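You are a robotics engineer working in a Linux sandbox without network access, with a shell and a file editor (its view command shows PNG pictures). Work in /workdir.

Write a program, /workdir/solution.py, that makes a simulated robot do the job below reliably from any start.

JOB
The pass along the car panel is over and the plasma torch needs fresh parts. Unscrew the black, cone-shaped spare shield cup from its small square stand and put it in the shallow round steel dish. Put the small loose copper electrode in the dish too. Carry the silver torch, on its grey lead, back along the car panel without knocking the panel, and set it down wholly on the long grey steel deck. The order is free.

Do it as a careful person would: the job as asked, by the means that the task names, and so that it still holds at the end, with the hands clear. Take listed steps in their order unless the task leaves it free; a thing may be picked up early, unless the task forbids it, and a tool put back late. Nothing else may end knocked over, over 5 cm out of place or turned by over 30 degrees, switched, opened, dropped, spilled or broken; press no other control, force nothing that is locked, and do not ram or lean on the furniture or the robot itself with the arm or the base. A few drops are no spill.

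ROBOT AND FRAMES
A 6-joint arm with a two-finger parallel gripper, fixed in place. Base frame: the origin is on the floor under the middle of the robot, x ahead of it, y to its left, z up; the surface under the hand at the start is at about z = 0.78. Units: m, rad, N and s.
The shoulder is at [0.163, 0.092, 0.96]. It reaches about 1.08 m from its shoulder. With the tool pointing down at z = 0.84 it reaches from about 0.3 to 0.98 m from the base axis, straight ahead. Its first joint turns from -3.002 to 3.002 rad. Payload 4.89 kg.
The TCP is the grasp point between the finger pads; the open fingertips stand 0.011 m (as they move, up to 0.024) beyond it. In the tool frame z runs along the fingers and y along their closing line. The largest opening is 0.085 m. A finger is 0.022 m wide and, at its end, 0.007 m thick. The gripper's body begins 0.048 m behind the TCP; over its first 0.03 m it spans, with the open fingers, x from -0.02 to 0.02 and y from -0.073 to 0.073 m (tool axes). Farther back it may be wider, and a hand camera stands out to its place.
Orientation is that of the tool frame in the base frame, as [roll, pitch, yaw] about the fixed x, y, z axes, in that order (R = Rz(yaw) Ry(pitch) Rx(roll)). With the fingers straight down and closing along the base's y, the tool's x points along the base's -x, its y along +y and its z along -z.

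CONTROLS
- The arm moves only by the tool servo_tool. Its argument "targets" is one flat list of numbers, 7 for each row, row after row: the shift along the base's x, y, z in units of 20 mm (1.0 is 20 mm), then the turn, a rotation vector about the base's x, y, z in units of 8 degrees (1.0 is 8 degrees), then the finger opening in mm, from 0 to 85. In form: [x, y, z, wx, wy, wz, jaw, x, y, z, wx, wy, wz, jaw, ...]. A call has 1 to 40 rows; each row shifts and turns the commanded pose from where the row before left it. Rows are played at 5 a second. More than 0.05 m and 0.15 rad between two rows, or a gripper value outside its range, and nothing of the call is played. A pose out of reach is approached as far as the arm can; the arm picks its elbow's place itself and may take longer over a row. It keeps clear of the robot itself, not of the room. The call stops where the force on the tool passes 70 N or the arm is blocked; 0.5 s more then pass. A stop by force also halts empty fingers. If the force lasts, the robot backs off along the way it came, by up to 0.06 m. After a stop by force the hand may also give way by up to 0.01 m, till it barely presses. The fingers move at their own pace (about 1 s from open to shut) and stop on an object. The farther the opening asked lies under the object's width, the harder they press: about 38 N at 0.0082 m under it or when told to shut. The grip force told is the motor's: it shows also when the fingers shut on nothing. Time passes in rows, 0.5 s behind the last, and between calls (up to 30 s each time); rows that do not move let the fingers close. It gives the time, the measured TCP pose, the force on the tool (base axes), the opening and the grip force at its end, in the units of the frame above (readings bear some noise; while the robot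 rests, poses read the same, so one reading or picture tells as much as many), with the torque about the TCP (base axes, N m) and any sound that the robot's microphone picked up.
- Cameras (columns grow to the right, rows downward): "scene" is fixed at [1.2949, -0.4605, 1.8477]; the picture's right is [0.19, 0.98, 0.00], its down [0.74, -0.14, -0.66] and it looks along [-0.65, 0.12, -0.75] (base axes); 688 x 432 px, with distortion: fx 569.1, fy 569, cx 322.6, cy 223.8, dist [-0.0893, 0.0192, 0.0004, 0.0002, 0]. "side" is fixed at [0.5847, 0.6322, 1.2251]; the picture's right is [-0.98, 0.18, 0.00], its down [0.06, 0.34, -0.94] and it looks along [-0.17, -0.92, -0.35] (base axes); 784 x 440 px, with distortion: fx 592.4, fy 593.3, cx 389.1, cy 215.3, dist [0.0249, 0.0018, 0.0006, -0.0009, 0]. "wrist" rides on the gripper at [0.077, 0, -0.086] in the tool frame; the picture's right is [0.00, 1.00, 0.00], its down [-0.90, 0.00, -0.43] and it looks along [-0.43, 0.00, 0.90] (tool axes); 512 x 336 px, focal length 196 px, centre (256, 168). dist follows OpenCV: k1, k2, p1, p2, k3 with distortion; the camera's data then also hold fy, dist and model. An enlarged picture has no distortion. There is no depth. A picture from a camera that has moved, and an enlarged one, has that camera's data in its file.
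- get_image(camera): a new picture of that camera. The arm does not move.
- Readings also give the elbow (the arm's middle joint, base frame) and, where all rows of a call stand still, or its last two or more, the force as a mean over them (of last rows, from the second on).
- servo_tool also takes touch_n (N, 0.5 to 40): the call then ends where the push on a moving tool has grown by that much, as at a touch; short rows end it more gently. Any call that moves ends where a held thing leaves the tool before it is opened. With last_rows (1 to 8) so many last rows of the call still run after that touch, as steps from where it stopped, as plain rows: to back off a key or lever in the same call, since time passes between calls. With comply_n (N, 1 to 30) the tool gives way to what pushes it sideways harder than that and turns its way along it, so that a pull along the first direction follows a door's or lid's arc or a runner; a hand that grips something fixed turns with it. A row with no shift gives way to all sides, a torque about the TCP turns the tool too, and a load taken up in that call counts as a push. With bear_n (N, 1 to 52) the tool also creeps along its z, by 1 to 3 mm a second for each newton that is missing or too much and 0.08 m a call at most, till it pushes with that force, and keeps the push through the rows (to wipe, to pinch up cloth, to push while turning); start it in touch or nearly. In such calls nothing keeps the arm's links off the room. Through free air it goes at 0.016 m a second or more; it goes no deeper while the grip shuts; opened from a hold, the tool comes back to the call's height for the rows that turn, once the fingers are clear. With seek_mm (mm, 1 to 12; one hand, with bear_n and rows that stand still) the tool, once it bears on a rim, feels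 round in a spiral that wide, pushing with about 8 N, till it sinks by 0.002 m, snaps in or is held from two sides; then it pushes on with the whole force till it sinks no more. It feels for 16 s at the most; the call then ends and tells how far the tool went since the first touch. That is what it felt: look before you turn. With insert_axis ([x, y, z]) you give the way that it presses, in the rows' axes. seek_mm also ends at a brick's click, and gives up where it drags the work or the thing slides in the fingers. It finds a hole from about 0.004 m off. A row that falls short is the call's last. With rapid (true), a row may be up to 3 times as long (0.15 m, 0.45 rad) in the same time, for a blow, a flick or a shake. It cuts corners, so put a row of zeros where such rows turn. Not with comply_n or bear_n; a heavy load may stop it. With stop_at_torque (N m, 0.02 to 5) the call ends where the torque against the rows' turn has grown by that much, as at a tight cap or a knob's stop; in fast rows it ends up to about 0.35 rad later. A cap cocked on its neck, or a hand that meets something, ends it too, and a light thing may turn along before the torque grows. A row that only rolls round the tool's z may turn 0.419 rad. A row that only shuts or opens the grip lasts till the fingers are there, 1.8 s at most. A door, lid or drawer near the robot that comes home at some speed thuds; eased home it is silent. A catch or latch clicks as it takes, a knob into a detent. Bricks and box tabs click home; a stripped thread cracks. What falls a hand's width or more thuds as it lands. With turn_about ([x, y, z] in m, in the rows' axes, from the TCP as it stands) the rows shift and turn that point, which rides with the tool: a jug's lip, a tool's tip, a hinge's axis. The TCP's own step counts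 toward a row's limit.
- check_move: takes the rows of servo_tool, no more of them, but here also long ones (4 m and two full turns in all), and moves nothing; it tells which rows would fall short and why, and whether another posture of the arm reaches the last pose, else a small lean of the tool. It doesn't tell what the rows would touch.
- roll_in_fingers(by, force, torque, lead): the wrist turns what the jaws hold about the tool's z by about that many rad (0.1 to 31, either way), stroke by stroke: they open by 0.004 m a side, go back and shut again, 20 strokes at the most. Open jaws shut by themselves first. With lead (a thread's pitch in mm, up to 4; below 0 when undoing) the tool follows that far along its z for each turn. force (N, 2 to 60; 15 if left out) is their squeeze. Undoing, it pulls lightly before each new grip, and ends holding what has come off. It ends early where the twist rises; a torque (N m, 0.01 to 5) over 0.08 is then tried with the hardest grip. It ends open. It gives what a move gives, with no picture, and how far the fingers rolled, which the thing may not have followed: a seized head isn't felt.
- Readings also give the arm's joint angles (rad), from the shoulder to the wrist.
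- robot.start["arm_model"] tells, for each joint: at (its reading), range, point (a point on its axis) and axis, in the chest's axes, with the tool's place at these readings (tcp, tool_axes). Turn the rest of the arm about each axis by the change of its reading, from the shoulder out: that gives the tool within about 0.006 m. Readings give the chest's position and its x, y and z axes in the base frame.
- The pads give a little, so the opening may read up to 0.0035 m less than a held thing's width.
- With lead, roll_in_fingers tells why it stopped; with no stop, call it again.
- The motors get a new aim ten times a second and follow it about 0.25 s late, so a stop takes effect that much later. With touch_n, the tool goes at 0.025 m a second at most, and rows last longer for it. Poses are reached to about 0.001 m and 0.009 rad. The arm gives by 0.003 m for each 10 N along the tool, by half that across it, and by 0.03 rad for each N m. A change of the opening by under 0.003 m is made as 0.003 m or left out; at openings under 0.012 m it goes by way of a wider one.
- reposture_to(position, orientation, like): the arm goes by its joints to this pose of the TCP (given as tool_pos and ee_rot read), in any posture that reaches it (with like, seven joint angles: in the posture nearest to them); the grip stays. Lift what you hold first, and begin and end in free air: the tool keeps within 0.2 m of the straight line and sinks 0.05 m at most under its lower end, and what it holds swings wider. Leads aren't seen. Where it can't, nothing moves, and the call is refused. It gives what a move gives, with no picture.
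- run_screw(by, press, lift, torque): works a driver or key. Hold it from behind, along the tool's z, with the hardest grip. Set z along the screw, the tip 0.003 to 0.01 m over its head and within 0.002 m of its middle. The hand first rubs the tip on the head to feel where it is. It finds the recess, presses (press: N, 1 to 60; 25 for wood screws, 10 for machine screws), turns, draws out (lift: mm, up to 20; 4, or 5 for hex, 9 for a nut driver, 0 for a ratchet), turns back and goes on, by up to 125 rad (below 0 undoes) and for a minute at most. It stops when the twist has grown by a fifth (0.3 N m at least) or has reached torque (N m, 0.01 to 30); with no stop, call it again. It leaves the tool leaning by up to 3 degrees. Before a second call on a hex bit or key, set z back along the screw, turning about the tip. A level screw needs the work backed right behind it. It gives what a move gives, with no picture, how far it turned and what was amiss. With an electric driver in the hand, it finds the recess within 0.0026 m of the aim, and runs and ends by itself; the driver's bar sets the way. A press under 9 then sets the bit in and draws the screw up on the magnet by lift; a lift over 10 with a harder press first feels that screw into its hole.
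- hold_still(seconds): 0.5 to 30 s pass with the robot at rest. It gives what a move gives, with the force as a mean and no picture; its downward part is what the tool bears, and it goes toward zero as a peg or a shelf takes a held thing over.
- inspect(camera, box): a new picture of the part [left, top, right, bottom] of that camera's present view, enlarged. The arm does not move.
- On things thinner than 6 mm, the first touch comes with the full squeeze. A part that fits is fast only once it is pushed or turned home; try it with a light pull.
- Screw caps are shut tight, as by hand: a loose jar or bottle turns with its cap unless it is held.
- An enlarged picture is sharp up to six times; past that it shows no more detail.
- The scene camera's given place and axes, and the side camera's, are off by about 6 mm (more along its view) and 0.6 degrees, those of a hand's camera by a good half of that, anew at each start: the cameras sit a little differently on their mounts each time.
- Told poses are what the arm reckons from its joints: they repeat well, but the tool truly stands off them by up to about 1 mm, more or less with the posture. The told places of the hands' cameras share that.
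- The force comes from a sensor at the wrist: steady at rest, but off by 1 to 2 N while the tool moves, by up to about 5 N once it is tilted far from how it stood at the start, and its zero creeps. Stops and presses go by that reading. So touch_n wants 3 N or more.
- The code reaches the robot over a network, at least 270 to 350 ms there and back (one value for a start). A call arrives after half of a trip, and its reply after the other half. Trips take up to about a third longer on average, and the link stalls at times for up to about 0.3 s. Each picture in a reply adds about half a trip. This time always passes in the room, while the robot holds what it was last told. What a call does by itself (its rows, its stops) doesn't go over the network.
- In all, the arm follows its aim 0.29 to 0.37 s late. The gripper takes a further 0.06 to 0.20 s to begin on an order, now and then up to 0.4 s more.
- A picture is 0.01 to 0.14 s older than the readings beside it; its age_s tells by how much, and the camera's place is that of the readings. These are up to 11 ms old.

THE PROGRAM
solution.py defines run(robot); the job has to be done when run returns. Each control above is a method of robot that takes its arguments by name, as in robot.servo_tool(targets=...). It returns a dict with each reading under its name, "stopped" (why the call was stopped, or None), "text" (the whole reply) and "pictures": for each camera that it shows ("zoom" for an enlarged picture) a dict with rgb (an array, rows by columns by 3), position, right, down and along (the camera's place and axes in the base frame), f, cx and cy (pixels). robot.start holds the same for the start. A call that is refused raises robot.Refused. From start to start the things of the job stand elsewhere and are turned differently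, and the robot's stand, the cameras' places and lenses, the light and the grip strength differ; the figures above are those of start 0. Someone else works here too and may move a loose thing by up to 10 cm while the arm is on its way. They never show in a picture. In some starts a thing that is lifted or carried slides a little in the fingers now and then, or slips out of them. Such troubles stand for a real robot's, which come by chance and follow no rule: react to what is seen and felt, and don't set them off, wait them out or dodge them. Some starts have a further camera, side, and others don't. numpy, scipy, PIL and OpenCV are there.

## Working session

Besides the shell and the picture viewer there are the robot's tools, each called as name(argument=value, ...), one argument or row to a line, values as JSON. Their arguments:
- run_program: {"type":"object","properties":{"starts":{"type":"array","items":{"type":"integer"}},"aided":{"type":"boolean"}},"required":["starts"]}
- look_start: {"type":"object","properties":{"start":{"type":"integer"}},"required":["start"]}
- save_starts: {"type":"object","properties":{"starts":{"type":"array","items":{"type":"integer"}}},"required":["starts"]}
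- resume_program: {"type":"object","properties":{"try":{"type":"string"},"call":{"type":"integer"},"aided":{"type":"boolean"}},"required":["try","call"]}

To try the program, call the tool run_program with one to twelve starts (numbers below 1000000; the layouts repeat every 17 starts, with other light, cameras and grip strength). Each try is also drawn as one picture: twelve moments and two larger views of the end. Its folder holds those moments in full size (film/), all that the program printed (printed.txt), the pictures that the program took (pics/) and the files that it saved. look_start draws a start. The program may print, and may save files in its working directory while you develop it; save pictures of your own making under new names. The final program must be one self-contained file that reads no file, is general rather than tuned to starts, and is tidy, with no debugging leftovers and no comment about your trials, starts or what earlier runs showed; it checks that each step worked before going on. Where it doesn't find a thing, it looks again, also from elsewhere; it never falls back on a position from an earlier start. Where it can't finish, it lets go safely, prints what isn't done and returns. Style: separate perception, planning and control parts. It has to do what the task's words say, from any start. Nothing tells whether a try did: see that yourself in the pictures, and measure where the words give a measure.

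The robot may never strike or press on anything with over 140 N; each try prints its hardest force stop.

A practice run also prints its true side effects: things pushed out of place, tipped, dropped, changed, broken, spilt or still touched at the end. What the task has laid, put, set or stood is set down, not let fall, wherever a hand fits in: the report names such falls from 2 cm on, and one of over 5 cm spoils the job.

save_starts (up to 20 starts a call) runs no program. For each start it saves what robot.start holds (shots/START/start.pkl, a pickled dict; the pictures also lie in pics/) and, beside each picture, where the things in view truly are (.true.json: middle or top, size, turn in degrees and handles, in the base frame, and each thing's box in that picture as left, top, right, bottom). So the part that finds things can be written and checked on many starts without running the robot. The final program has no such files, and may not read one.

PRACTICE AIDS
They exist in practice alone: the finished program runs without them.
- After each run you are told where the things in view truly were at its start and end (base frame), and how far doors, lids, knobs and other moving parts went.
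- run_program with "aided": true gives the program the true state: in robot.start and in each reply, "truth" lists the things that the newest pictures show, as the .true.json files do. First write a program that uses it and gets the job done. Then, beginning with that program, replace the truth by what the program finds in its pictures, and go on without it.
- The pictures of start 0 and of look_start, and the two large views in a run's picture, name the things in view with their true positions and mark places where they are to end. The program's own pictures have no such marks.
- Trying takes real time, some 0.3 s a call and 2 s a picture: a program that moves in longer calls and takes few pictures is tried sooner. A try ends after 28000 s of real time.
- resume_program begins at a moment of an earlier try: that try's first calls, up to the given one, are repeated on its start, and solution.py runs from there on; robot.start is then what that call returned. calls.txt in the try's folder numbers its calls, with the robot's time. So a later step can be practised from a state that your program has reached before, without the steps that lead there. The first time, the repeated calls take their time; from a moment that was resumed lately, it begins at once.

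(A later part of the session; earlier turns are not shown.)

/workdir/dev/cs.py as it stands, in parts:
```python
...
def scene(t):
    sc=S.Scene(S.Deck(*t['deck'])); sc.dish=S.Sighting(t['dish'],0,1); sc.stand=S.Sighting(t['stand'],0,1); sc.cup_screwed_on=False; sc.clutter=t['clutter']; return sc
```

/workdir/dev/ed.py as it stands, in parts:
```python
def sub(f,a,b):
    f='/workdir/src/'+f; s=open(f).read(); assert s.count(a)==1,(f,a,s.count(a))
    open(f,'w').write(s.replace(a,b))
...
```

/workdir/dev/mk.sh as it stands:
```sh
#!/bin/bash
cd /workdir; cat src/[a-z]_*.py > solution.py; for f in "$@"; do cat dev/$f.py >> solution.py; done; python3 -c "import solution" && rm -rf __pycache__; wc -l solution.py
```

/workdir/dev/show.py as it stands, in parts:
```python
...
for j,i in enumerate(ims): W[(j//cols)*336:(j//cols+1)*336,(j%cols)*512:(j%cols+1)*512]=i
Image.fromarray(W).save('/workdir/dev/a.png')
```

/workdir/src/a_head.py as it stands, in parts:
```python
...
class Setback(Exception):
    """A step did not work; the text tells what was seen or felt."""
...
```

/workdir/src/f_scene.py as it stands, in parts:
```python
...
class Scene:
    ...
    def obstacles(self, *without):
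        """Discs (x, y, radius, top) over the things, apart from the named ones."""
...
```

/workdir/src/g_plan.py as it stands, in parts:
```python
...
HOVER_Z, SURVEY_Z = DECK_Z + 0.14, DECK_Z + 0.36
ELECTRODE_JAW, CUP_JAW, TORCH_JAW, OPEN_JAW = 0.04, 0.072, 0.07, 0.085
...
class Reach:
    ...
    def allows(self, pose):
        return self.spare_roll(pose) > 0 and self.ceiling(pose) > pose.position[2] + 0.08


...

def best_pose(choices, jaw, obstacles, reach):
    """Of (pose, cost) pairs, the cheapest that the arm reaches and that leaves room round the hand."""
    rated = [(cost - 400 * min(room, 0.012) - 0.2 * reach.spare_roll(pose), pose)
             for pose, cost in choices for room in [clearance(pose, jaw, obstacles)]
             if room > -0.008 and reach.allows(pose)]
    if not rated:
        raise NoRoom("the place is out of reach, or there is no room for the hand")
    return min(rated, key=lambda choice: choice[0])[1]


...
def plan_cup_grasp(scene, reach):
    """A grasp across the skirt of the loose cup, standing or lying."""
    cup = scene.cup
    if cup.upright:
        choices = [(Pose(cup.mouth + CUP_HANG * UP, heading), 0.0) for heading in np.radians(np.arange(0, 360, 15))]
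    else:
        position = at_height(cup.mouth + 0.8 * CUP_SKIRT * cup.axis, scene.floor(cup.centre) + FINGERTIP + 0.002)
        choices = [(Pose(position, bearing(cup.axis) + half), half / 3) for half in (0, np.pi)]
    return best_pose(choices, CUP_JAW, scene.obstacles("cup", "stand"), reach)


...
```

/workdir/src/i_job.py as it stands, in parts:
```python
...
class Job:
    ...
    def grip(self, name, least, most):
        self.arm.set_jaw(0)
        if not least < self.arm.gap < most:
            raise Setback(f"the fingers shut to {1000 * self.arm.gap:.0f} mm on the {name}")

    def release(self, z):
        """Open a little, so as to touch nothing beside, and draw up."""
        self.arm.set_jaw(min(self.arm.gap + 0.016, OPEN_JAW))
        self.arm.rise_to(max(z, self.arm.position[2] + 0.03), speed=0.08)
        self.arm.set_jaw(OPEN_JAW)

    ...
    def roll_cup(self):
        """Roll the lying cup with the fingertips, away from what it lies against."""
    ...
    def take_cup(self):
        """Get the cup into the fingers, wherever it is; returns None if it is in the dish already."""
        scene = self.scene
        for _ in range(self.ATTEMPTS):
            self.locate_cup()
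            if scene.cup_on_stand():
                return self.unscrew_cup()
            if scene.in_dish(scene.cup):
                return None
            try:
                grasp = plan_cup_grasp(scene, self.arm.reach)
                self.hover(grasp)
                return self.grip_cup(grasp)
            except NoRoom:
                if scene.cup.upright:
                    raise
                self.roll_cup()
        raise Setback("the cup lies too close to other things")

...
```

```bash
cd /workdir; sed -n 186,235p runs/020_start0/log.txt | cut -c1-200; echo; sed -n 181,259p runs/020_start12/log.txt | grep -v "pic \|   \. " | cut -c1-200
```

```text
 335.4    . 7  (0.107,0.119,0.9186) h114 [-1.2, -0.9, 0.4] tz 0.01 gap 0.0 31.0 
 338.2    . 3  (0.107,0.119,0.9185) h114 [-1.08, -1.02, 0.31] tz 0.02 gap 0.085 0.0 
 338.2    pic 27 get_image
 338.2 ROLLED dish (0.139,0.118,0.7970) (0.124,0.123,0.7970)
 338.2 locate_cup
 338.2 search cup
 340.4    . 3  (0.106,0.119,0.9993) h114 [-0.8, -0.6, 0.2] tz -0.01 gap 0.085 0.0 
 340.4    pic 28 get_image
 340.4   find_cup (0.120,0.118,0.8000) lying19 s0.48 err6.2 [true (0.124,0.123,0.7970) y-32.0 t109] 0.9s
 345.0    . 10  (0.120,0.119,0.9999) h-178 [-0.6, -0.8, 1.2] tz 0.0 gap 0.085 0.1 
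 346.6    . 3  (0.120,0.118,0.9200) h-178 [-0.4, -1.4, 0.8] tz 0.02 gap 0.085 0.2 
 346.6    pic 29 inspect
 346.6   find_cup (0.119,0.118,0.8000) lying18 s0.39 err6.7 [true (0.124,0.123,0.7970) y-32.0 t109] 0.4s
 353.7    . 25  (0.120,0.118,0.9201) h3 [0.2, -0.5, 1.7] tz 0.03 gap 0.085 0.0 
 353.7    pic 30 inspect
 353.7   find_cup (0.121,0.120,0.8000) lying19 s0.45 err4.3 [true (0.124,0.123,0.7970) y-32.0 t109] 0.4s
 353.7   plan_cup_grasp (0.114,0.107,0.8060) h18 0.0s
 356.3    . 3  (0.114,0.107,0.9201) h18 [-0.6, -0.3, 1.8] tz 0.01 gap 0.085 0.2 
 356.3 grip_cup
 358.3    . 1  (0.114,0.107,0.9201) h19 [-0.9, -0.5, 0.8] tz 0.01 gap 0.0725 0.1 
 363.8    . 5 {'touch_n': 6} (0.115,0.108,0.8157) h18 [-0.4, -1.2, 0.5] tz -0.01 gap 0.0725 0.0 ["stopped in row 5: the force on the tool changed by as much as was asked; the commanded pose now lies o
 365.3    . 2  (0.115,0.107,0.8161) h18 [-0.55, -0.77, 0.28] tz -0.01 gap 0.0725 0.4 
 365.3    pic 31 get_image
 365.3   find_cup (0.120,0.118,0.8000) lying18 s0.48 err6.2 [true (0.124,0.123,0.7970) y-32.0 t109] 0.4s
 372.7    . 3  (0.114,0.109,0.8193) h18 [2.1, 2.16, 9.33] tz -0.32 gap 0.0558 37.9 
 372.7 PRINT dish the fingers shut to 56 mm on the cup
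 372.7 let_go
 374.6    . 4  (0.114,0.109,0.8195) h18 [1.87, 2.44, 10.94] tz -0.32 gap 0.0558 37.5 
 376.1    . 6 {'touch_n': 5} (0.114,0.109,0.8196) h18 [1.0, 2.1, 2.0] tz -0.29 gap 0.0554 37.7 ["stopped in row 3: the force on the tool changed by as much as was asked; the commanded pose now lies on
 377.9    . 4  (0.114,0.109,0.8196) h18 [1.37, 0.97, 2.48] tz -0.23 gap 0.0554 37.4 
 379.8    . 4  (0.114,0.108,0.8207) h18 [1.49, 1.71, 2.17] tz -0.27 gap 0.0554 37.8 
 381.6    . 4  (0.114,0.108,0.8207) h18 [1.39, 1.39, 2.17] tz -0.25 gap 0.0554 38.0 
 383.5    . 4  (0.114,0.108,0.8220) h18 [1.76, 2.09, 1.78] tz -0.27 gap 0.055 38.2 
 385.4    . 4  (0.114,0.108,0.8230) h18 [1.34, 1.63, 1.0] tz -0.27 gap 0.055 37.9 
 387.4    . 3  (0.114,0.108,0.8228) h18 [-0.27, -0.93, 0.57] tz -0.01 gap 0.071 0.0 
 389.9    . 7  (0.114,0.108,0.9199) h18 [-0.6, -0.7, 1.4] tz -0.01 gap 0.071 0.1 
 391.9    . 3  (0.114,0.108,0.9199) h18 [-0.49, -0.65, 1.2] tz -0.01 gap 0.0846 0.1 
 391.9 locate_cup
 397.6    . 23  (0.120,0.119,0.9202) h-177 [0.6, -1.2, 0.9] tz 0.01 gap 0.0846 0.0 
 397.6    pic 32 inspect
 397.6   find_cup (0.119,0.116,0.8000) lying21 s0.42 err6.6 [true (0.124,0.121,0.7970) y-26.0 t109] 0.5s
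 404.7    . 25  (0.120,0.118,0.9202) h2 [-0.4, -1.4, 0.4] tz 0.0 gap 0.0846 0.0 
 404.7    pic 33 inspect
 404.7   find_cup (0.121,0.118,0.8000) lying18 s0.46 err4.5 [true (0.124,0.121,0.7970) y-26.0 t109] 0.4s
 404.7   plan_cup_grasp (0.115,0.105,0.8060) h20 0.0s
 407.3    . 3  (0.115,0.106,0.9202) h20 [0.3, -1.1, 0.4] tz 0.0 gap 0.0846 0.0 
 407.3 grip_cup
 409.2    . 1  (0.114,0.105,0.9202) h20 [-0.1, -0.5, 0.6] tz 0.02 gap 0.0722 0.0 
 415.0    . 5 {'touch_n': 6} (0.115,0.105,0.8093) h20 [-0.5, -1.8, 3.9] tz 0.01 gap 0.0722 0.3 ["stopped in row 5: the force on the tool changed by as much as was asked; the commanded pose now lies on
 416.4    . 2  (0.115,0.105,0.8094) h20 [-0.44, -1.61, 3.49] tz 0.01 gap 0.0722 0.1 

 299.1 ROLLED dish (0.269,0.198,0.7970) (0.263,0.194,0.7970)
 299.1 locate_cup
 299.1 search cup
 301.1   find_cup (0.255,0.200,0.8000) lying-101 s0.47 err9.7 [true (0.263,0.194,0.7970) y177.0 t109] 1.0s
 305.5   find_cup (0.255,0.197,0.8000) lying-103 s0.44 err8.1 [true (0.263,0.194,0.7970) y177.0 t109] 0.6s
 312.5   find_cup (0.263,0.200,0.8000) lying-98 s0.32 err6.1 [true (0.263,0.194,0.7970) y177.0 t109] 0.4s
 312.5   plan_cup_grasp (0.252,0.209,0.8060) h-100 0.0s
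 321.0 grip_cup
 328.7 roll_cup
 349.2 locate_cup
 350.7   find_cup (0.272,0.210,0.8000) lying-105 s0.39 err10.8 [true (0.281,0.204,0.7970) y-136.0 t109] 0.4s
 357.4   find_cup (0.278,0.212,0.8000) lying-106 s0.40 err8.8 [true (0.281,0.204,0.7970) y-136.0 t109] 0.4s
 364.2   find_cup (0.274,0.206,0.8000) lying-108 s0.47 err7.8 [true (0.281,0.204,0.7970) y-136.0 t109] 0.5s
 371.1   find_cup (0.284,0.211,0.8000) lying-108 s0.35 err7.4 [true (0.281,0.204,0.7970) y-136.0 t109] 0.3s
 371.1   plan_cup_grasp (0.273,0.220,0.8060) h-108 0.0s
 379.3 grip_cup
 387.1 roll_cup
 408.0 locate_cup
 409.8   find_cup (0.288,0.214,0.8000) lying-112 s0.47 err8.2 [true (0.296,0.211,0.7970) y-50.0 t109] 0.4s
 416.5   find_cup (0.293,0.221,0.8000) lying-111 s0.39 err9.8 [true (0.296,0.211,0.7970) y-50.0 t109] 0.3s
 423.2   find_cup (0.289,0.220,0.8000) lying-111 s0.41 err11.1 [true (0.296,0.211,0.7970) y-50.0 t109] 0.3s
 429.9   find_cup (0.298,0.219,0.8000) lying-112 s0.37 err8.3 [true (0.296,0.211,0.7970) y-50.0 t109] 0.3s
 429.9   plan_cup_grasp (0.288,0.232,0.8060) h-111 0.0s
 438.2 grip_cup
 446.6   find_cup None 0.4s
 449.7 RESULT dish ok 0
```

```bash
cd /workdir/dev; cat ed.py; cat > /tmp/e1.py <<'EOF'
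import sys; sys.path.insert(0,'/workdir/dev')
from ed import *
sub('g_plan.py','''def best_pose(choices, jaw, obstacles, reach):''','''def best_pose(choices, jaw, obstacles, reach, least_room=-0.008):''')
sub('g_plan.py','''             if room > -0.008 and reach.allows(pose)]''','''             if room > least_room and reach.allows(pose)]''')
sub('g_plan.py','''    return best_pose(choices, CUP_JAW, scene.obstacles("cup", "stand"), reach)''','''    return best_pose(choices, CUP_JAW, scene.obstacles("cup", "stand"), reach, -0.008 if cup.upright else -0.004)''')
sub('i_job.py','''        if not least < self.arm.gap < most:
            raise Setback(f"the fingers shut to {1000 * self.arm.gap:.0f} mm on the {name}")''','''        if not least < self.arm.gap < most:
            trouble = Setback if self.arm.gap < most else NoRoom
            raise trouble(f"the fingers shut to {1000 * self.arm.gap:.0f} mm on the {name}")''')
sub('i_job.py','''                    raise
                self.roll_cup()''','''                    raise
                self.release(HOVER_Z)
                self.roll_cup()''')
EOF
python3 /tmp/e1.py; cd ..; dev/mk.sh harness
```

```text
def sub(f,a,b):
    f='/workdir/src/'+f; s=open(f).read(); assert s.count(a)==1,(f,a,s.count(a))
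    open(f,'w').write(s.replace(a,b))
def between(f,a,b,new):
    f='/workdir/src/'+f; s=open(f).read(); i=s.index(a); j=s.index(b,i) if b else len(s)
    open(f,'w').write(s[:i]+new+s[j:])
1610 solution.py
```

run_program(
  starts=[51,52,53,54,55,56,57,58,59,60,61,62],
  aided=true,
)

```text
start 51: the program ran to its end; ended at 320 s after 142 calls; force stops 0; side effects: none; picture: runs/021_start51/film.png
truly, at the start (base frame, m): left cup stand middle [0.624, -0.083, 0.797], turned 135.0 degrees; spare shield cup middle [0.624, -0.083, 0.84], turned 135.0 degrees; steel parts dish middle [0.481, 0.054, 0.801], turned -135.0 degrees; spare electrode middle [0.789, -0.247, 0.785], turned -92.0 degrees; plasma torch middle [0.227, -0.636, 0.871], turned 133.0 degrees; tape measure middle [0.571, 0.154, 0.813], turned -145.0 degrees
truly, at the end (base frame, m): left cup stand middle [0.624, -0.082, 0.797], turned 136.0 degrees; spare shield cup middle [0.471, 0.065, 0.831], turned 23.0 degrees; steel parts dish middle [0.481, 0.054, 0.801], turned -135.0 degrees; spare electrode middle [0.514, 0.049, 0.799], turned -92.0 degrees; plasma torch middle [0.757, -0.225, 0.872], turned 123.0 degrees; tape measure middle [0.571, 0.154, 0.813], turned -145.0 degrees
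truly, parts that move: near right strap turns from 0 (shut) to 50 (open) degrees: -0 at the start, -0 to -0 on the way, -0 at the end
320 Cup and electrode are in the dish, the torch is on the deck.

start 52: the program ran to its end; ended at 306 s after 132 calls; force stops 0; side effects: none; picture: runs/021_start52/film.png
truly, at the start (base frame, m): left cup stand middle [0.668, -0.039, 0.797], turned 135.0 degrees; spare shield cup middle [0.668, -0.039, 0.84], turned 135.0 degrees; steel parts dish middle [0.766, 0.053, 0.801], turned -49.0 degrees; spare electrode middle [0.83, -0.194, 0.785], turned -134.0 degrees; plasma torch middle [0.262, -0.6, 0.871], turned 133.0 degrees; steel deck top [1.103, -0.467, 0.78], turned 135.0 degrees; tape measure middle [0.615, 0.198, 0.813], turned -145.0 degrees; near right strap nut middle [0.562, -0.429, 0.812], turned 135.0 degrees; near right strap middle [0.589, -0.43, 0.805], turned to -0.0 degrees (shut 0.0, open 50.0)
truly, at the end (base frame, m): left cup stand middle [0.668, -0.039, 0.797], turned 135.0 degrees; spare shield cup middle [0.758, 0.066, 0.831], turned -7.0 degrees; steel parts dish middle [0.766, 0.053, 0.801], turned -49.0 degrees; spare electrode middle [0.787, 0.031, 0.799], turned -134.0 degrees; plasma torch middle [0.799, -0.185, 0.872], turned 123.0 degrees; steel deck top [1.103, -0.467, 0.78], turned 135.0 degrees; shield cup middle [0.895, -0.127, 0.81], turned 123.0 degrees; tape measure middle [0.615, 0.198, 0.813], turned -145.0 degrees
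truly, parts that move: near right strap turns from 0 (shut) to 50 (open) degrees: -0 at the start, -0 to -0 on the way, -0 at the end
306 Cup and electrode are in the dish, the torch is on the deck.

start 53: the program ran to its end; ended at 311 s after 134 calls; force stops 0; side effects: none; picture: runs/021_start53/film.png
truly, at the start (base frame, m): left cup stand middle [0.608, -0.212, 0.797], turned 135.0 degrees; spare shield cup middle [0.608, -0.212, 0.84], turned 135.0 degrees; steel parts dish middle [0.74, -0.008, 0.801], turned 44.0 degrees; spare electrode middle [0.841, -0.084, 0.785], turned -169.0 degrees; plasma torch middle [0.227, -0.636, 0.871], turned 133.0 degrees; steel deck top [1.068, -0.502, 0.78], turned 135.0 degrees; near right strap nut middle [0.527, -0.465, 0.812], turned 135.0 degrees; tape measure middle [0.555, 0.025, 0.813], turned -145.0 degrees; near right strap middle [0.554, -0.466, 0.805], turned to -0.0 degrees (shut 0.0, open 50.0)
truly, at the end (base frame, m): left cup stand middle [0.608, -0.211, 0.797], turned 137.0 degrees; spare shield cup middle [0.736, 0.006, 0.831], turned -5.0 degrees; steel parts dish middle [0.74, -0.008, 0.801], turned 44.0 degrees; spare electrode middle [0.753, -0.043, 0.799], turned -161.0 degrees; plasma torch middle [0.755, -0.216, 0.872], turned 124.0 degrees; steel deck top [1.068, -0.502, 0.78], turned 135.0 degrees; shield cup middle [0.849, -0.155, 0.81], turned 124.0 degrees; tape measure middle [0.555, 0.025, 0.813], turned -145.0 degrees
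truly, parts that move: near right strap turns from 0 (shut) to 50 (open) degrees: -0 at the start, -0 to -0 on the way, -0 at the end
310 Cup and electrode are in the dish, the torch is on the deck.

start 54: the program ran to its end; ended at 326 s after 138 calls; force stops 0; side effects: none; picture: runs/021_start54/film.png
truly, at the start (base frame, m): left cup stand middle [0.607, -0.1, 0.797], turned 135.0 degrees; spare shield cup middle [0.607, -0.1, 0.84], turned 135.0 degrees; steel parts dish middle [0.798, 0.037, 0.801], turned -40.0 degrees; spare electrode middle [0.772, -0.241, 0.785], turned -31.0 degrees; plasma torch middle [0.262, -0.6, 0.871], turned 133.0 degrees; steel deck top [1.103, -0.467, 0.78], turned 135.0 degrees; near right strap nut middle [0.562, -0.429, 0.812], turned 135.0 degrees; near right strap middle [0.589, -0.43, 0.805], turned to -0.0 degrees (shut 0.0, open 50.0); shield cup middle [0.344, -0.523, 0.809], turned 133.0 degrees
truly, at the end (base frame, m): left cup stand middle [0.607, -0.1, 0.797], turned 135.0 degrees; spare shield cup middle [0.787, 0.026, 0.831], turned 108.0 degrees; steel parts dish middle [0.798, 0.037, 0.801], turned -40.0 degrees; spare electrode middle [0.818, 0.071, 0.799], turned -30.0 degrees; plasma torch middle [0.787, -0.182, 0.872], turned 124.0 degrees; steel deck top [1.103, -0.467, 0.78], turned 135.0 degrees; shield cup middle [0.882, -0.121, 0.81], turned 124.0 degrees; tape measure middle [0.554, 0.137, 0.813], turned -145.0 degrees
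truly, parts that move: near right strap turns from 0 (shut) to 50 (open) degrees: -0 at the start, -0 to -0 on the way, -0 at the end; near left strap turns from 0 (shut) to 50 (open) degrees: 0 at the start, 0 to 0 on the way, 0 at the end
326 Cup and electrode are in the dish, the torch is on the deck.

start 55: the program ran to its end; ended at 340 s after 155 calls; force stops 0; side effects: none; picture: runs/021_start55/film.png
truly, at the start (base frame, m): left cup stand middle [0.682, -0.095, 0.797], turned 135.0 degrees; spare shield cup middle [0.682, -0.095, 0.84], turned 135.0 degrees; steel parts dish middle [0.689, 0.067, 0.801], turned 135.0 degrees; spare electrode middle [0.763, -0.059, 0.785], turned 28.0 degrees; plasma torch middle [0.262, -0.671, 0.871], turned 133.0 degrees; steel deck top [1.103, -0.537, 0.78], turned 135.0 degrees; shield cup middle [0.344, -0.594, 0.809], turned 133.0 degrees; near right strap nut middle [0.562, -0.5, 0.812], turned 135.0 degrees; near right strap middle [0.589, -0.501, 0.805], turned to -0.0 degrees (shut 0.0, open 50.0)
truly, at the end (base frame, m): left cup stand middle [0.683, -0.096, 0.797], turned 134.0 degrees; spare shield cup middle [0.709, 0.077, 0.836], turned -83.0 degrees; steel parts dish middle [0.689, 0.067, 0.801], turned 135.0 degrees; spare electrode middle [0.68, 0.061, 0.799], turned 34.0 degrees; plasma torch middle [0.789, -0.258, 0.872], turned 123.0 degrees; steel deck top [1.103, -0.537, 0.78], turned 135.0 degrees; tape measure middle [0.629, 0.142, 0.813], turned -145.0 degrees; shield cup middle [0.885, -0.199, 0.81], turned 123.0 degrees
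truly, parts that move: near right strap turns from 0 (shut) to 50 (open) degrees: -0 at the start, -0 to -0 on the way, -0 at the end
72 While trying to put the electrode in the dish: the hand stopped in row 3: the held thing left the tool; the commanded pose is now the measured one.
339 Not done: put the electrode in the dish

start 56: the program ran to its end; ended at 310 s after 136 calls; force stops 0; side effects: none; picture: runs/021_start56/film.png
truly, at the start (base frame, m): left cup stand middle [0.671, -0.204, 0.797], turned 135.0 degrees; spare shield cup middle [0.671, -0.204, 0.84], turned 135.0 degrees; steel parts dish middle [0.678, -0.042, 0.801], turned 135.0 degrees; spare electrode middle [0.918, -0.239, 0.785], turned 179.0 degrees; plasma torch middle [0.298, -0.636, 0.871], turned 133.0 degrees; steel deck top [1.138, -0.502, 0.78], turned 135.0 degrees; tape measure middle [0.618, 0.033, 0.813], turned -145.0 degrees
truly, at the end (base frame, m): left cup stand middle [0.67, -0.204, 0.797], turned 135.0 degrees; spare shield cup middle [0.676, -0.025, 0.831], turned -21.0 degrees; steel parts dish middle [0.678, -0.042, 0.801], turned 135.0 degrees; spare electrode middle [0.679, -0.074, 0.799], turned 179.0 degrees; plasma torch middle [0.832, -0.218, 0.872], turned 123.0 degrees; steel deck top [1.138, -0.502, 0.78], turned 135.0 degrees; tape measure middle [0.618, 0.033, 0.813], turned -145.0 degrees; shield cup middle [0.927, -0.158, 0.81], turned 123.0 degrees
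truly, parts that move: near right strap turns from 0 (shut) to 50 (open) degrees: -0 at the start, -0 to -0 on the way, -0 at the end
310 Cup and electrode are in the dish, the torch is on the deck.

start 57: the program ran to its end; ended at 320 s after 133 calls; force stops 0; side effects: none; picture: runs/021_start57/film.png
truly, at the start (base frame, m): left cup stand middle [0.646, -0.132, 0.797], turned 135.0 degrees; spare shield cup middle [0.646, -0.132, 0.84], turned 135.0 degrees; steel parts dish middle [0.75, -0.026, 0.801], turned -51.0 degrees; spare electrode middle [0.706, 0.174, 0.785], turned 0.0 degrees; plasma torch middle [0.298, -0.636, 0.871], turned 133.0 degrees; steel deck top [1.138, -0.502, 0.78], turned 135.0 degrees; tape measure middle [0.592, 0.105, 0.813], turned -145.0 degrees
truly, at the end (base frame, m): left cup stand middle [0.646, -0.131, 0.797], turned 135.0 degrees; spare shield cup middle [0.757, -0.045, 0.831], turned 159.0 degrees; steel parts dish middle [0.75, -0.026, 0.801], turned -51.0 degrees; spare electrode middle [0.743, 0.016, 0.799], turned -1.0 degrees; plasma torch middle [0.833, -0.22, 0.872], turned 122.0 degrees; steel deck top [1.138, -0.502, 0.78], turned 135.0 degrees; shield cup middle [0.929, -0.161, 0.81], turned 122.0 degrees; tape measure middle [0.592, 0.105, 0.813], turned -145.0 degrees
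truly, parts that move: near right strap turns from 0 (shut) to 50 (open) degrees: -0 at the start, -0 to -0 on the way, -0 at the end
320 Cup and electrode are in the dish, the torch is on the deck.

start 58: the program ran to its end; ended at 319 s after 135 calls; force stops 0; side effects: none; picture: runs/021_start58/film.png
truly, at the start (base frame, m): left cup stand middle [0.528, -0.18, 0.797], turned 135.0 degrees; spare shield cup middle [0.528, -0.18, 0.84], turned 135.0 degrees; steel parts dish middle [0.702, 0.053, 0.801], turned 33.0 degrees; spare electrode middle [0.608, -0.149, 0.785], turned 49.0 degrees; plasma torch middle [0.227, -0.636, 0.871], turned 133.0 degrees; steel deck top [1.068, -0.502, 0.78], turned 135.0 degrees; tape measure middle [0.474, 0.057, 0.813], turned -145.0 degrees
truly, at the end (base frame, m): left cup stand middle [0.527, -0.18, 0.797], turned 135.0 degrees; spare shield cup middle [0.722, 0.048, 0.831], turned -123.0 degrees; steel parts dish middle [0.702, 0.053, 0.801], turned 33.0 degrees; spare electrode middle [0.67, 0.07, 0.799], turned 63.0 degrees; plasma torch middle [0.761, -0.219, 0.872], turned 123.0 degrees; steel deck top [1.068, -0.502, 0.78], turned 135.0 degrees; shield cup middle [0.858, -0.16, 0.81], turned 123.0 degrees; tape measure middle [0.474, 0.057, 0.813], turned -145.0 degrees
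truly, parts that move: near right strap turns from 0 (shut) to 50 (open) degrees: -0 at the start, -0 to -0 on the way, -0 at the end
319 Cup and electrode are in the dish, the torch is on the deck.

start 59: the program ran to its end; ended at 323 s after 133 calls; force stops 0; side effects: none; picture: runs/021_start59/film.png
truly, at the start (base frame, m): left cup stand middle [0.617, -0.221, 0.797], turned 135.0 degrees; spare shield cup middle [0.617, -0.221, 0.84], turned 135.0 degrees; steel parts dish middle [0.624, -0.058, 0.801], turned 135.0 degrees; spare electrode middle [0.808, -0.137, 0.785], turned 95.0 degrees; plasma torch middle [0.227, -0.636, 0.871], turned 133.0 degrees; steel deck top [1.068, -0.502, 0.78], turned 135.0 degrees; tape measure middle [0.563, 0.016, 0.813], turned -145.0 degrees
truly, at the end (base frame, m): left cup stand middle [0.616, -0.22, 0.797], turned 135.0 degrees; spare shield cup middle [0.611, -0.072, 0.831], turned 85.0 degrees; steel parts dish middle [0.624, -0.058, 0.801], turned 135.0 degrees; spare electrode middle [0.666, -0.051, 0.799], turned 95.0 degrees; plasma torch middle [0.755, -0.23, 0.872], turned 119.0 degrees; steel deck top [1.068, -0.502, 0.78], turned 135.0 degrees; tape measure middle [0.563, 0.016, 0.813], turned -145.0 degrees; shield cup middle [0.854, -0.176, 0.81], turned 119.0 degrees
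truly, parts that move: near right strap turns from 0 (shut) to 50 (open) degrees: -0 at the start, -0 to -0 on the way, -0 at the end
322 Cup and electrode are in the dish, the torch is on the deck.

start 60: the program ran to its end; ended at 317 s after 138 calls; force stops 0; side effects: none; picture: runs/021_start60/film.png
truly, at the start (base frame, m): left cup stand middle [0.681, -0.144, 0.797], turned 135.0 degrees; spare shield cup middle [0.681, -0.144, 0.84], turned 135.0 degrees; steel parts dish middle [0.688, 0.019, 0.801], turned 135.0 degrees; spare electrode middle [0.879, 0.029, 0.785], turned -160.0 degrees; plasma torch middle [0.298, -0.565, 0.871], turned 133.0 degrees; steel deck top [1.138, -0.431, 0.78], turned 135.0 degrees; tape measure middle [0.628, 0.094, 0.813], turned -145.0 degrees; near right strap nut middle [0.598, -0.394, 0.812], turned 135.0 degrees; near right strap middle [0.625, -0.395, 0.805], turned to -0.0 degrees (shut 0.0, open 50.0)
truly, at the end (base frame, m): left cup stand middle [0.681, -0.143, 0.797], turned 136.0 degrees; spare shield cup middle [0.682, 0.039, 0.831], turned -7.0 degrees; steel parts dish middle [0.688, 0.019, 0.801], turned 135.0 degrees; spare electrode middle [0.696, -0.016, 0.799], turned -160.0 degrees; plasma torch middle [0.825, -0.156, 0.872], turned 120.0 degrees; steel deck top [1.138, -0.431, 0.78], turned 135.0 degrees; tape measure middle [0.628, 0.094, 0.813], turned -145.0 degrees; shield cup middle [0.924, -0.102, 0.81], turned 120.0 degrees
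truly, parts that move: near right strap turns from 0 (shut) to 50 (open) degrees: -0 at the start, -0 to -0 on the way, -0 at the end
317 Cup and electrode are in the dish, the torch is on the deck.

start 61: the program ran to its end; ended at 307 s after 132 calls; force stops 0; side effects: none; picture: runs/021_start61/film.png
truly, at the start (base frame, m): left cup stand middle [0.574, -0.133, 0.797], turned 135.0 degrees; spare shield cup middle [0.574, -0.133, 0.84], turned 135.0 degrees; steel parts dish middle [0.581, 0.03, 0.801], turned 135.0 degrees; spare electrode middle [0.774, 0.048, 0.785], turned 162.0 degrees; plasma torch middle [0.227, -0.636, 0.871], turned 133.0 degrees; steel deck top [1.068, -0.502, 0.78], turned 135.0 degrees; near right strap nut middle [0.527, -0.465, 0.812], turned 135.0 degrees; near right strap middle [0.554, -0.466, 0.805], turned to -0.0 degrees (shut 0.0, open 50.0); shield cup middle [0.309, -0.558, 0.809], turned 133.0 degrees
truly, at the end (base frame, m): left cup stand middle [0.574, -0.133, 0.797], turned 135.0 degrees; spare shield cup middle [0.576, 0.012, 0.831], turned 129.0 degrees; steel parts dish middle [0.581, 0.03, 0.801], turned 135.0 degrees; spare electrode middle [0.595, 0.062, 0.799], turned 162.0 degrees; plasma torch middle [0.762, -0.218, 0.872], turned 123.0 degrees; steel deck top [1.068, -0.502, 0.78], turned 135.0 degrees; tape measure middle [0.521, 0.104, 0.813], turned -145.0 degrees; shield cup middle [0.858, -0.159, 0.81], turned 123.0 degrees
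truly, parts that move: near right strap turns from 0 (shut) to 50 (open) degrees: -0 at the start, -0 to -0 on the way, -0 at the end
306 Cup and electrode are in the dish, the torch is on the deck.

start 62: the program ran to its end; ended at 317 s after 139 calls; force stops 0; side effects: none; picture: runs/021_start62/film.png
truly, at the start (base frame, m): left cup stand middle [0.747, -0.03, 0.797], turned 135.0 degrees; spare shield cup middle [0.747, -0.03, 0.84], turned 135.0 degrees; steel parts dish middle [0.754, 0.132, 0.801], turned 135.0 degrees; spare electrode middle [0.873, -0.203, 0.785], turned -98.0 degrees; plasma torch middle [0.333, -0.6, 0.871], turned 133.0 degrees; steel deck top [1.174, -0.467, 0.78], turned 135.0 degrees; tape measure middle [0.694, 0.207, 0.813], turned -145.0 degrees; near right strap nut middle [0.633, -0.429, 0.812], turned 135.0 degrees
truly, at the end (base frame, m): left cup stand middle [0.747, -0.03, 0.797], turned 136.0 degrees; spare shield cup middle [0.741, 0.138, 0.831], turned 25.0 degrees; steel parts dish middle [0.754, 0.132, 0.801], turned 135.0 degrees; spare electrode middle [0.784, 0.128, 0.799], turned -98.0 degrees; plasma torch middle [0.865, -0.185, 0.872], turned 123.0 degrees; steel deck top [1.174, -0.467, 0.78], turned 135.0 degrees; tape measure middle [0.694, 0.207, 0.813], turned -145.0 degrees; shield cup middle [0.961, -0.126, 0.81], turned 123.0 degrees
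truly, parts that move: near right strap turns from 0 (shut) to 50 (open) degrees: -0 at the start, -0 to -0 on the way, -0 at the end
317 Cup and electrode are in the dish, the torch is on the deck.
```

```bash
cd /workdir; awk '$1>55 && $1<130' runs/021_start55/log.txt | cut -c1-210 | grep -v "   \. " ; echo ...; awk '$1>160' runs/021_start55/log.txt | cut -c1-170 | grep -v "   \. \|find_block\|pic " | head -60
```

```text
  58.2    pic 10 inspect
  58.2   find_electrode (0.269,0.287,0.7860) a-60 s0.97 err2.2 [true (0.272,0.288,0.7850) y28.0 t2] 0.0s
  62.9 put_in_dish
  62.9   plan_drop (0.167,0.309,0.8185) h119 0.0s
  71.7 PRINT While trying to put the electrode in the dish: the hand stopped in row 3: the held thing left the tool; the commanded pose is now the measured one.
  71.7 let_go
  79.8 move_electrode
  79.8 search electrode
  81.5    pic 11 get_image
  81.5   find_electrode (0.128,0.316,0.7990) a-63 s0.78 err1.9 [true (0.128,0.318,0.7990) y35.0 t178] 0.0s
  81.5 check_dish
  84.5    pic 12 get_image
  84.5   find_dish (0.128,0.322,0.0000) a0 s0.65 err3.4 [true (0.130,0.324,0.8010) y135.0 t0] 0.0s
  84.5    pic 13 inspect
  84.5   find_electrode (0.127,0.316,0.7990) a-56 s0.95 err1.8 [true (0.128,0.318,0.7990) y35.0 t178] 0.0s
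  84.5 move_cup
  84.5 locate_cup
  89.8    pic 14 inspect
  89.8   find_cup (0.241,0.201,0.8320) up s0.70 err3.5 [true (0.240,0.205,0.8400) y135.0 t0] 0.1s
  89.8   find_stand (0.241,0.201,0.0000) a46 s0.71 err3.5 [true (0.240,0.205,0.7970) y135.0 t0] 0.0s
  96.4    pic 15 inspect
  96.4   find_cup (0.241,0.209,0.8320) up s0.69 err4.1 [true (0.240,0.205,0.8400) y135.0 t0] 0.0s
  96.4   find_stand (0.241,0.209,0.0000) a44 s0.74 err4.1 [true (0.240,0.205,0.7970) y135.0 t0] 0.0s
  96.4 grip_cup
 104.9    pic 16 get_image
 104.9   find_cup (0.247,0.214,0.8320) up s0.46 err11.9 [true (0.240,0.205,0.8400) y135.0 t0] 0.1s
 123.8 grip_cup
...
 163.4   find_dish (0.133,0.325,0.0000) a0 s0.69 err3.2 [true (0.130,0.324,0.8010) y135.0 t0] 0.0s
 163.4   plan_drop (0.134,0.342,0.8235) h-138 0.0s
 175.5 check_dish
 176.7   find_dish (0.133,0.323,0.0000) a0 s0.84 err3.6 [true (0.130,0.324,0.8010) y135.0 t0] 0.0s
 176.7   find_cup (0.140,0.341,0.8130) lying36 s0.47 err5.1 [true (0.137,0.345,0.8360) y-83.0 t14] 0.6s
 176.7   find_electrode None 0.0s
 182.0   find_dish (0.127,0.323,0.0000) a0 s0.69 err3.5 [true (0.130,0.324,0.8010) y135.0 t0] 0.0s
 182.0   find_electrode None 0.0s
 182.0 move_torch
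 192.7   find_dish (0.132,0.320,0.0000) a0 s0.62 err5.2 [true (0.130,0.324,0.8010) y135.0 t0] 0.1s
 192.7   find_stand (0.247,0.199,0.0000) a46 s0.78 err8.0 [true (0.241,0.205,0.7970) y134.0 t0] 0.1s
 192.7   find_clutter (86, 4) 0.0s
 192.7 check_torch
 202.4   find_torch (0.345,-0.525,0.0000) a43 s0.62 err5.9 [true (0.350,-0.500,0.8710) y133.0 t90] 2.7s
 214.1   plan_torch_route (0.315,-0.475,0.0180) (0.315,-0.354,0.0180) (0.315,-0.204,0.0180) (0.315,-0.174,0.0560) (0.375,-0.063,0.0560) (0.435,0.071,0.0560) (0.435,0.156,
 214.1 grip_torch
 268.3 set_torch_down
 288.0 check_torch
 295.3   find_torch (0.420,0.141,0.0000) a31 s0.61 err7.3 [true (0.431,0.165,0.8720) y123.0 t90] 2.3s
 295.3 check_dish
 303.4   find_dish (0.127,0.323,0.0000) a0 s0.69 err3.5 [true (0.130,0.324,0.8010) y135.0 t0] 0.0s
 303.4   find_cup None 1.0s
 303.4   find_electrode None 0.0s
 309.0   find_dish (0.133,0.323,0.0000) a0 s0.83 err3.6 [true (0.130,0.324,0.8010) y135.0 t0] 0.0s
 309.0   find_cup (0.140,0.341,0.8130) lying34 s0.44 err5.2 [true (0.137,0.345,0.8360) y-83.0 t14] 0.7s
 309.0   find_electrode None 0.0s
 309.0 move_electrode
 309.0 search electrode
 312.1   find_electrode None 0.0s
 321.9   find_electrode (0.136,0.303,0.7990) a-56 s0.24 err13.2 [true (0.128,0.314,0.7990) y34.0 t180] 0.0s
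 321.9 check_dish
 327.5   find_dish (0.133,0.323,0.0000) a0 s0.83 err3.6 [true (0.130,0.324,0.8010) y135.0 t0] 0.0s
 327.5   find_cup (0.139,0.337,0.8230) up s0.45 err8.9 [true (0.137,0.345,0.8360) y-83.0 t14] 0.8s
 327.5   find_electrode (0.145,0.377,0.7990) a-63 s0.82 err65.7 [true (0.128,0.314,0.7990) y34.0 t180] 0.0s
 327.5 check_dish
 330.5   find_dish (0.133,0.323,0.0000) a0 s0.84 err3.6 [true (0.130,0.324,0.8010) y135.0 t0] 0.0s
 330.5   find_cup (0.140,0.341,0.8130) lying36 s0.46 err4.9 [true (0.137,0.345,0.8360) y-83.0 t14] 0.8s
 330.5   find_electrode None 0.0s
 335.9   find_dish (0.128,0.322,0.0000) a0 s0.70 err3.4 [true (0.130,0.324,0.8010) y135.0 t0] 0.0s
 335.9   find_electrode None 0.0s
 339.4 PRINT Not done: put the electrode in the dish
```

View /workdir/runs/021_start55/film.png

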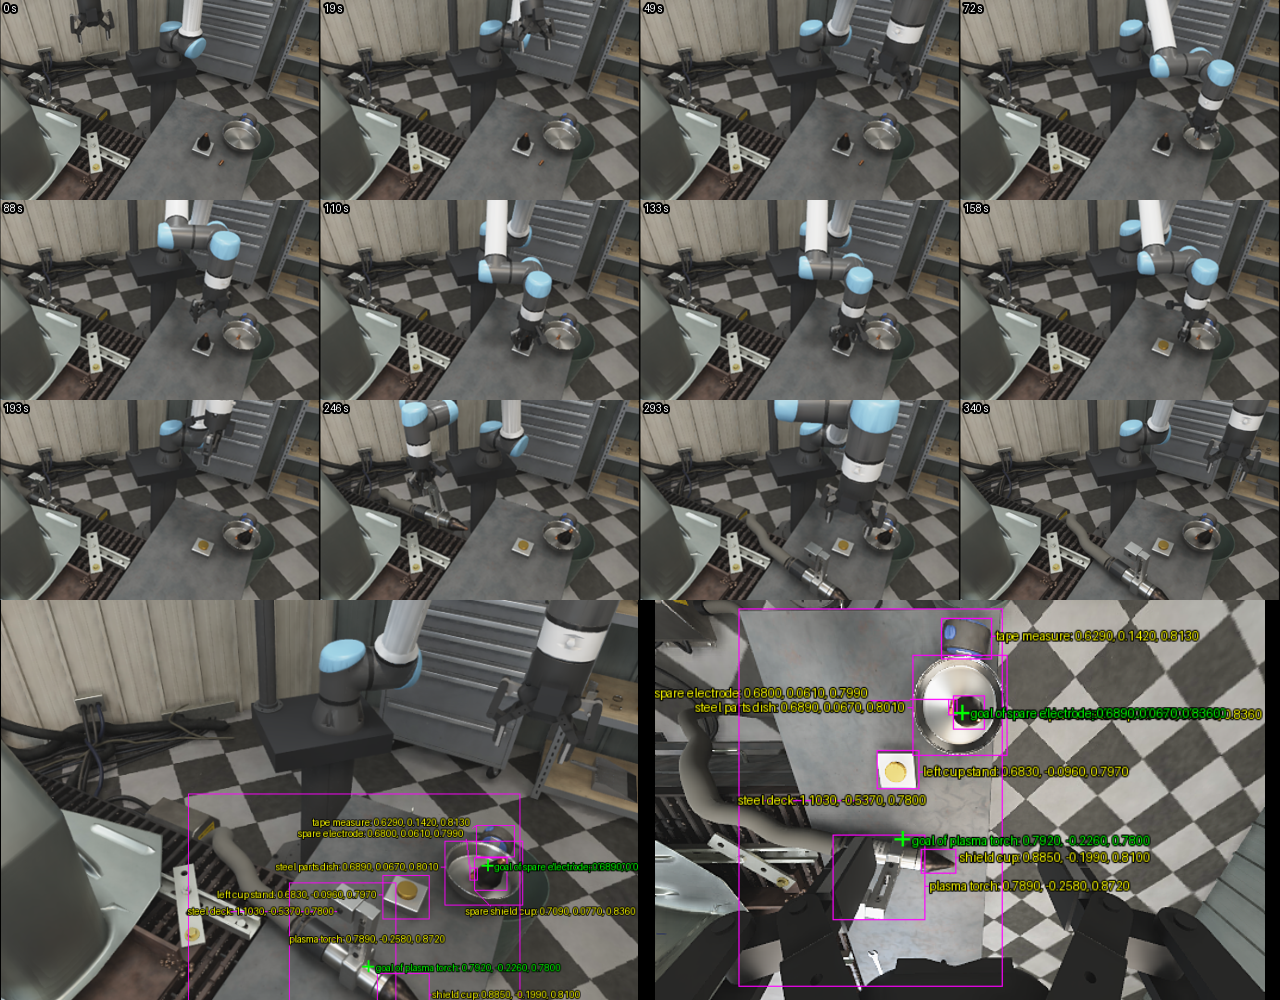

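```bash
cd /workdir; grep -H "While trying" runs/0{0,1,2}*/printed.txt | cut -c1-170 | sed 's/runs\///; s/printed.txt//' | grep -v "^019\|^020" | tail -50
```

```text
015_start28/:82 While trying to put the electrode in the dish: the hand fell short of its goal.
015_start28/:86 While trying to put the electrode in the dish: the hand fell short of its goal.
015_start28/:91 While trying to put the cup in the dish: the hand fell short of its goal.
015_start28/:95 While trying to put the cup in the dish: the hand fell short of its goal.
015_start28/:100 While trying to put the cup in the dish: the hand fell short of its goal.
015_start28/:104 While trying to put the cup in the dish: the hand fell short of its goal.
015_start28/:108 While trying to put the cup in the dish: the hand fell short of its goal.
015_start28/:112 While trying to set the torch on the deck: the hand fell short of its goal.
015_start28/:116 While trying to set the torch on the deck: the hand fell short of its goal.
015_start28/:120 While trying to set the torch on the deck: the hand fell short of its goal.
015_start28/:124 While trying to set the torch on the deck: the hand fell short of its goal.
015_start28/:128 While trying to set the torch on the deck: the hand fell short of its goal.
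015_start28/:133 While trying to put the electrode in the dish: the hand fell short of its goal.
015_start28/:137 While trying to put the electrode in the dish: the hand fell short of its goal.
015_start28/:142 While trying to put the electrode in the dish: the hand fell short of its goal.
015_start28/:146 While trying to put the electrode in the dish: the hand fell short of its goal.
015_start28/:150 While trying to put the electrode in the dish: the hand fell short of its goal.
015_start28/:155 While trying to put the cup in the dish: the hand fell short of its goal.
015_start28/:159 While trying to put the cup in the dish: the hand fell short of its goal.
015_start28/:164 While trying to put the cup in the dish: the hand fell short of its goal.
015_start28/:168 While trying to put the cup in the dish: the hand fell short of its goal.
015_start28/:173 While trying to put the cup in the dish: the hand fell short of its goal.
015_start28/:177 While trying to set the torch on the deck: the hand fell short of its goal.
015_start28/:181 While trying to set the torch on the deck: the hand fell short of its goal.
015_start28/:185 While trying to set the torch on the deck: the hand fell short of its goal.
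015_start28/:189 While trying to set the torch on the deck: the hand fell short of its goal.
015_start28/:193 While trying to set the torch on the deck: the hand fell short of its goal.
015_start7/:74 While trying to put the electrode in the dish: the hand stopped in row 5: the held thing left the tool; the commanded pose is now the measu
015_start7/:112 While trying to put the electrode in the dish: the electrode met something above the dish's floor.
018_start34/:173 While trying to put the cup in the dish: the hand stopped in row 5: the held thing left the tool; the commanded pose is now the measured 
018_start34/:225 While trying to put the cup in the dish: the cup is not seen on the deck.
018_start34/:272 While trying to put the cup in the dish: the cup is not seen on the deck.
018_start34/:320 While trying to put the cup in the dish: the cup is not seen on the deck.
018_start34/:368 While trying to put the cup in the dish: the cup is not seen on the deck.
018_start34/:592 While trying to put the cup in the dish: the cup does not stay in place.
018_start34/:684 While trying to put the cup in the dish: the cup does not stay in place.
018_start34/:776 While trying to put the cup in the dish: the cup does not stay in place.
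018_start34/:869 While trying to put the cup in the dish: the cup does not stay in place.
018_start34/:961 While trying to put the cup in the dish: the cup does not stay in place.
018_start43/:156 While trying to put the cup in the dish: the hand stopped in row 5: the held thing left the tool; the commanded pose is now the measured 
018_start43/:205 While trying to put the cup in the dish: the cup is not seen on the deck.
018_start43/:251 While trying to put the cup in the dish: the cup is not seen on the deck.
018_start43/:298 While trying to put the cup in the dish: the cup is not seen on the deck.
018_start43/:345 While trying to put the cup in the dish: the cup is not seen on the deck.
018_start43/:516 While trying to put the cup in the dish: the cup is not seen on the deck.
018_start43/:564 While trying to put the cup in the dish: the cup is not seen on the deck.
018_start43/:611 While trying to put the cup in the dish: the cup is not seen on the deck.
018_start43/:657 While trying to put the cup in the dish: the cup is not seen on the deck.
018_start43/:703 While trying to put the cup in the dish: the cup is not seen on the deck.
021_start55/:72 While trying to put the electrode in the dish: the hand stopped in row 3: the held thing left the tool; the commanded pose is now the meas
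```

```bash
cd /workdir; for s in 52 53 54 56 57 58 59 60 61 62; do echo "== $s"; grep -E "find_dish|plan_drop" runs/021_start$s/log.txt | awk '{printf "%s %s %s %s | ", $2, $3, $5, $6} END {print ""}' | sed 's/find_dish//g; s/,0.0000//g' | cut -c1-420; done
```

```text
== 52
 (0.247,0.325) s0.75 err6.5 | plan_drop (0.283,0.325,0.8185) 0.0s  |  (0.246,0.317) s0.52 err2.1 | plan_drop (0.282,0.318,0.8185) 0.0s  |  (0.245,0.318) s0.65 err0.6 | plan_drop (0.229,0.322,0.8235) 0.0s  |  (0.244,0.319) s0.64 err0.9 | plan_drop (0.228,0.323,0.8235) 0.0s  |  (0.245,0.320) s0.83 err1.7 |  (0.247,0.325) s0.70 err6.5 |  (0.245,0.318) s0.70 err0.6 | 
== 53
 (0.266,0.301) s0.75 err6.8 | plan_drop (0.299,0.287,0.8185) 0.0s  |  (0.266,0.308) s0.57 err3.1 | plan_drop (0.299,0.293,0.8185) 0.0s  |  (0.262,0.309) s0.64 err6.4 | plan_drop (0.248,0.318,0.8235) 0.0s  |  (0.271,0.304) s0.79 err3.6 | plan_drop (0.257,0.314,0.8235) 0.0s  |  (0.271,0.304) s0.82 err3.6 |  (0.266,0.301) s0.74 err6.8 |  (0.264,0.308) s0.73 err5.2 | 
== 54
 (0.277,0.328) s0.69 err2.8 | plan_drop (0.267,0.363,0.8185) 0.0s  |  (0.279,0.330) s0.65 err0.3 | plan_drop (0.270,0.365,0.8185) 0.0s  |  (0.278,0.329) s0.65 err1.3 | plan_drop (0.280,0.312,0.8235) 0.0s  |  (0.277,0.332) s0.67 err2.8 | plan_drop (0.279,0.315,0.8235) 0.0s  |  (0.277,0.332) s0.79 err2.8 |  (0.277,0.328) s0.67 err2.8 |  (0.275,0.330) s0.71 err4.0 | 
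== 56
 (0.194,0.192) s0.62 err5.3 | plan_drop (0.219,0.166,0.8185) 0.0s  |  (0.199,0.192) s0.72 err3.2 | plan_drop (0.223,0.166,0.8185) 0.0s  |  (0.198,0.191) s0.66 err2.4 | plan_drop (0.185,0.203,0.8235) 0.0s  |  (0.197,0.188) s0.73 err2.3 | plan_drop (0.184,0.200,0.8235) 0.0s  |  (0.196,0.189) s0.80 err3.2 |  (0.194,0.192) s0.69 err5.3 |  (0.198,0.191) s0.70 err2.4 | 
== 57
 (0.235,0.253) s0.61 err3.7 | plan_drop (0.210,0.278,0.8185) 0.0s  |  (0.228,0.251) s0.52 err9.9 | plan_drop (0.203,0.276,0.8185) 0.0s  |  (0.232,0.250) s0.52 err7.0 | plan_drop (0.245,0.239,0.8235) 0.0s  |  (0.243,0.253) s0.46 err5.1 | plan_drop (0.257,0.242,0.8235) 0.0s  |  (0.243,0.253) s0.61 err5.1 |  (0.234,0.252) s0.63 err4.6 |  (0.242,0.256) s0.61 err5.9 | 
== 58
 (0.196,0.329) s0.71 err6.6 | plan_drop (0.162,0.317,0.8185) 0.0s  |  (0.196,0.321) s0.71 err4.1 | plan_drop (0.162,0.308,0.8185) 0.0s  |  (0.196,0.321) s0.71 err4.1 | plan_drop (0.211,0.328,0.8235) 0.0s  |  (0.200,0.327) s0.54 err3.9 | plan_drop (0.215,0.335,0.8235) 0.0s  |  (0.200,0.327) s0.78 err3.9 |  (0.196,0.329) s0.69 err6.6 |  (0.201,0.326) s0.72 err3.4 | 
== 59
 (0.222,0.190) s0.53 err0.5 | plan_drop (0.245,0.217,0.8185) 0.0s  |  (0.221,0.195) s0.40 err5.1 | plan_drop (0.244,0.222,0.8185) 0.0s  |  (0.223,0.191) s0.48 err1.1 | plan_drop (0.214,0.176,0.8235) 0.0s  |  (0.232,0.185) s0.45 err11.3 | plan_drop (0.223,0.171,0.8235) 0.0s  |  (0.223,0.188) s0.71 err1.6 |  (0.222,0.190) s0.54 err0.5 |  (0.224,0.190) s0.53 err1.9 | 
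== 60
 (0.216,0.190) s0.64 err3.8 | plan_drop (0.249,0.175,0.8185) 0.0s  |  (0.212,0.184) s0.56 err5.2 | plan_drop (0.245,0.169,0.8185) 0.0s  |  (0.211,0.185) s0.63 err4.4 | plan_drop (0.196,0.192,0.8235) 0.0s  |  (0.211,0.192) s0.65 err2.8 | plan_drop (0.196,0.198,0.8235) 0.0s  |  (0.211,0.194) s0.78 err4.7 |  (0.215,0.192) s0.68 err3.4 |  (0.213,0.185) s0.69 err4.1 |  (0.215,0.189) s0.78 err2.6 | 
== 61
 (0.128,0.224) s0.60 err2.5 | plan_drop (0.111,0.256,0.8185) 0.0s  |  (0.133,0.223) s0.57 err3.7 | plan_drop (0.117,0.255,0.8185) 0.0s  |  (0.129,0.223) s0.66 err1.1 | plan_drop (0.134,0.206,0.8235) 0.0s  |  (0.133,0.220) s0.68 err3.9 | plan_drop (0.138,0.204,0.8235) 0.0s  |  (0.129,0.223) s0.80 err1.1 |  (0.128,0.224) s0.59 err2.5 |  (0.130,0.222) s0.72 err0.5 | 
== 62
 (0.124,0.317) s0.57 err5.9 | plan_drop (0.153,0.338,0.8185) 0.0s  |  (0.127,0.313) s0.58 err3.5 | plan_drop (0.156,0.335,0.8185) 0.0s  |  (0.127,0.318) s0.64 err3.3 | plan_drop (0.111,0.313,0.8235) 0.0s  |  (0.134,0.316) s0.70 err3.7 | plan_drop (0.118,0.310,0.8235) 0.0s  |  (0.134,0.316) s0.84 err3.7 |  (0.125,0.322) s0.60 err7.8 |  (0.129,0.319) s0.72 err3.4 | 
```

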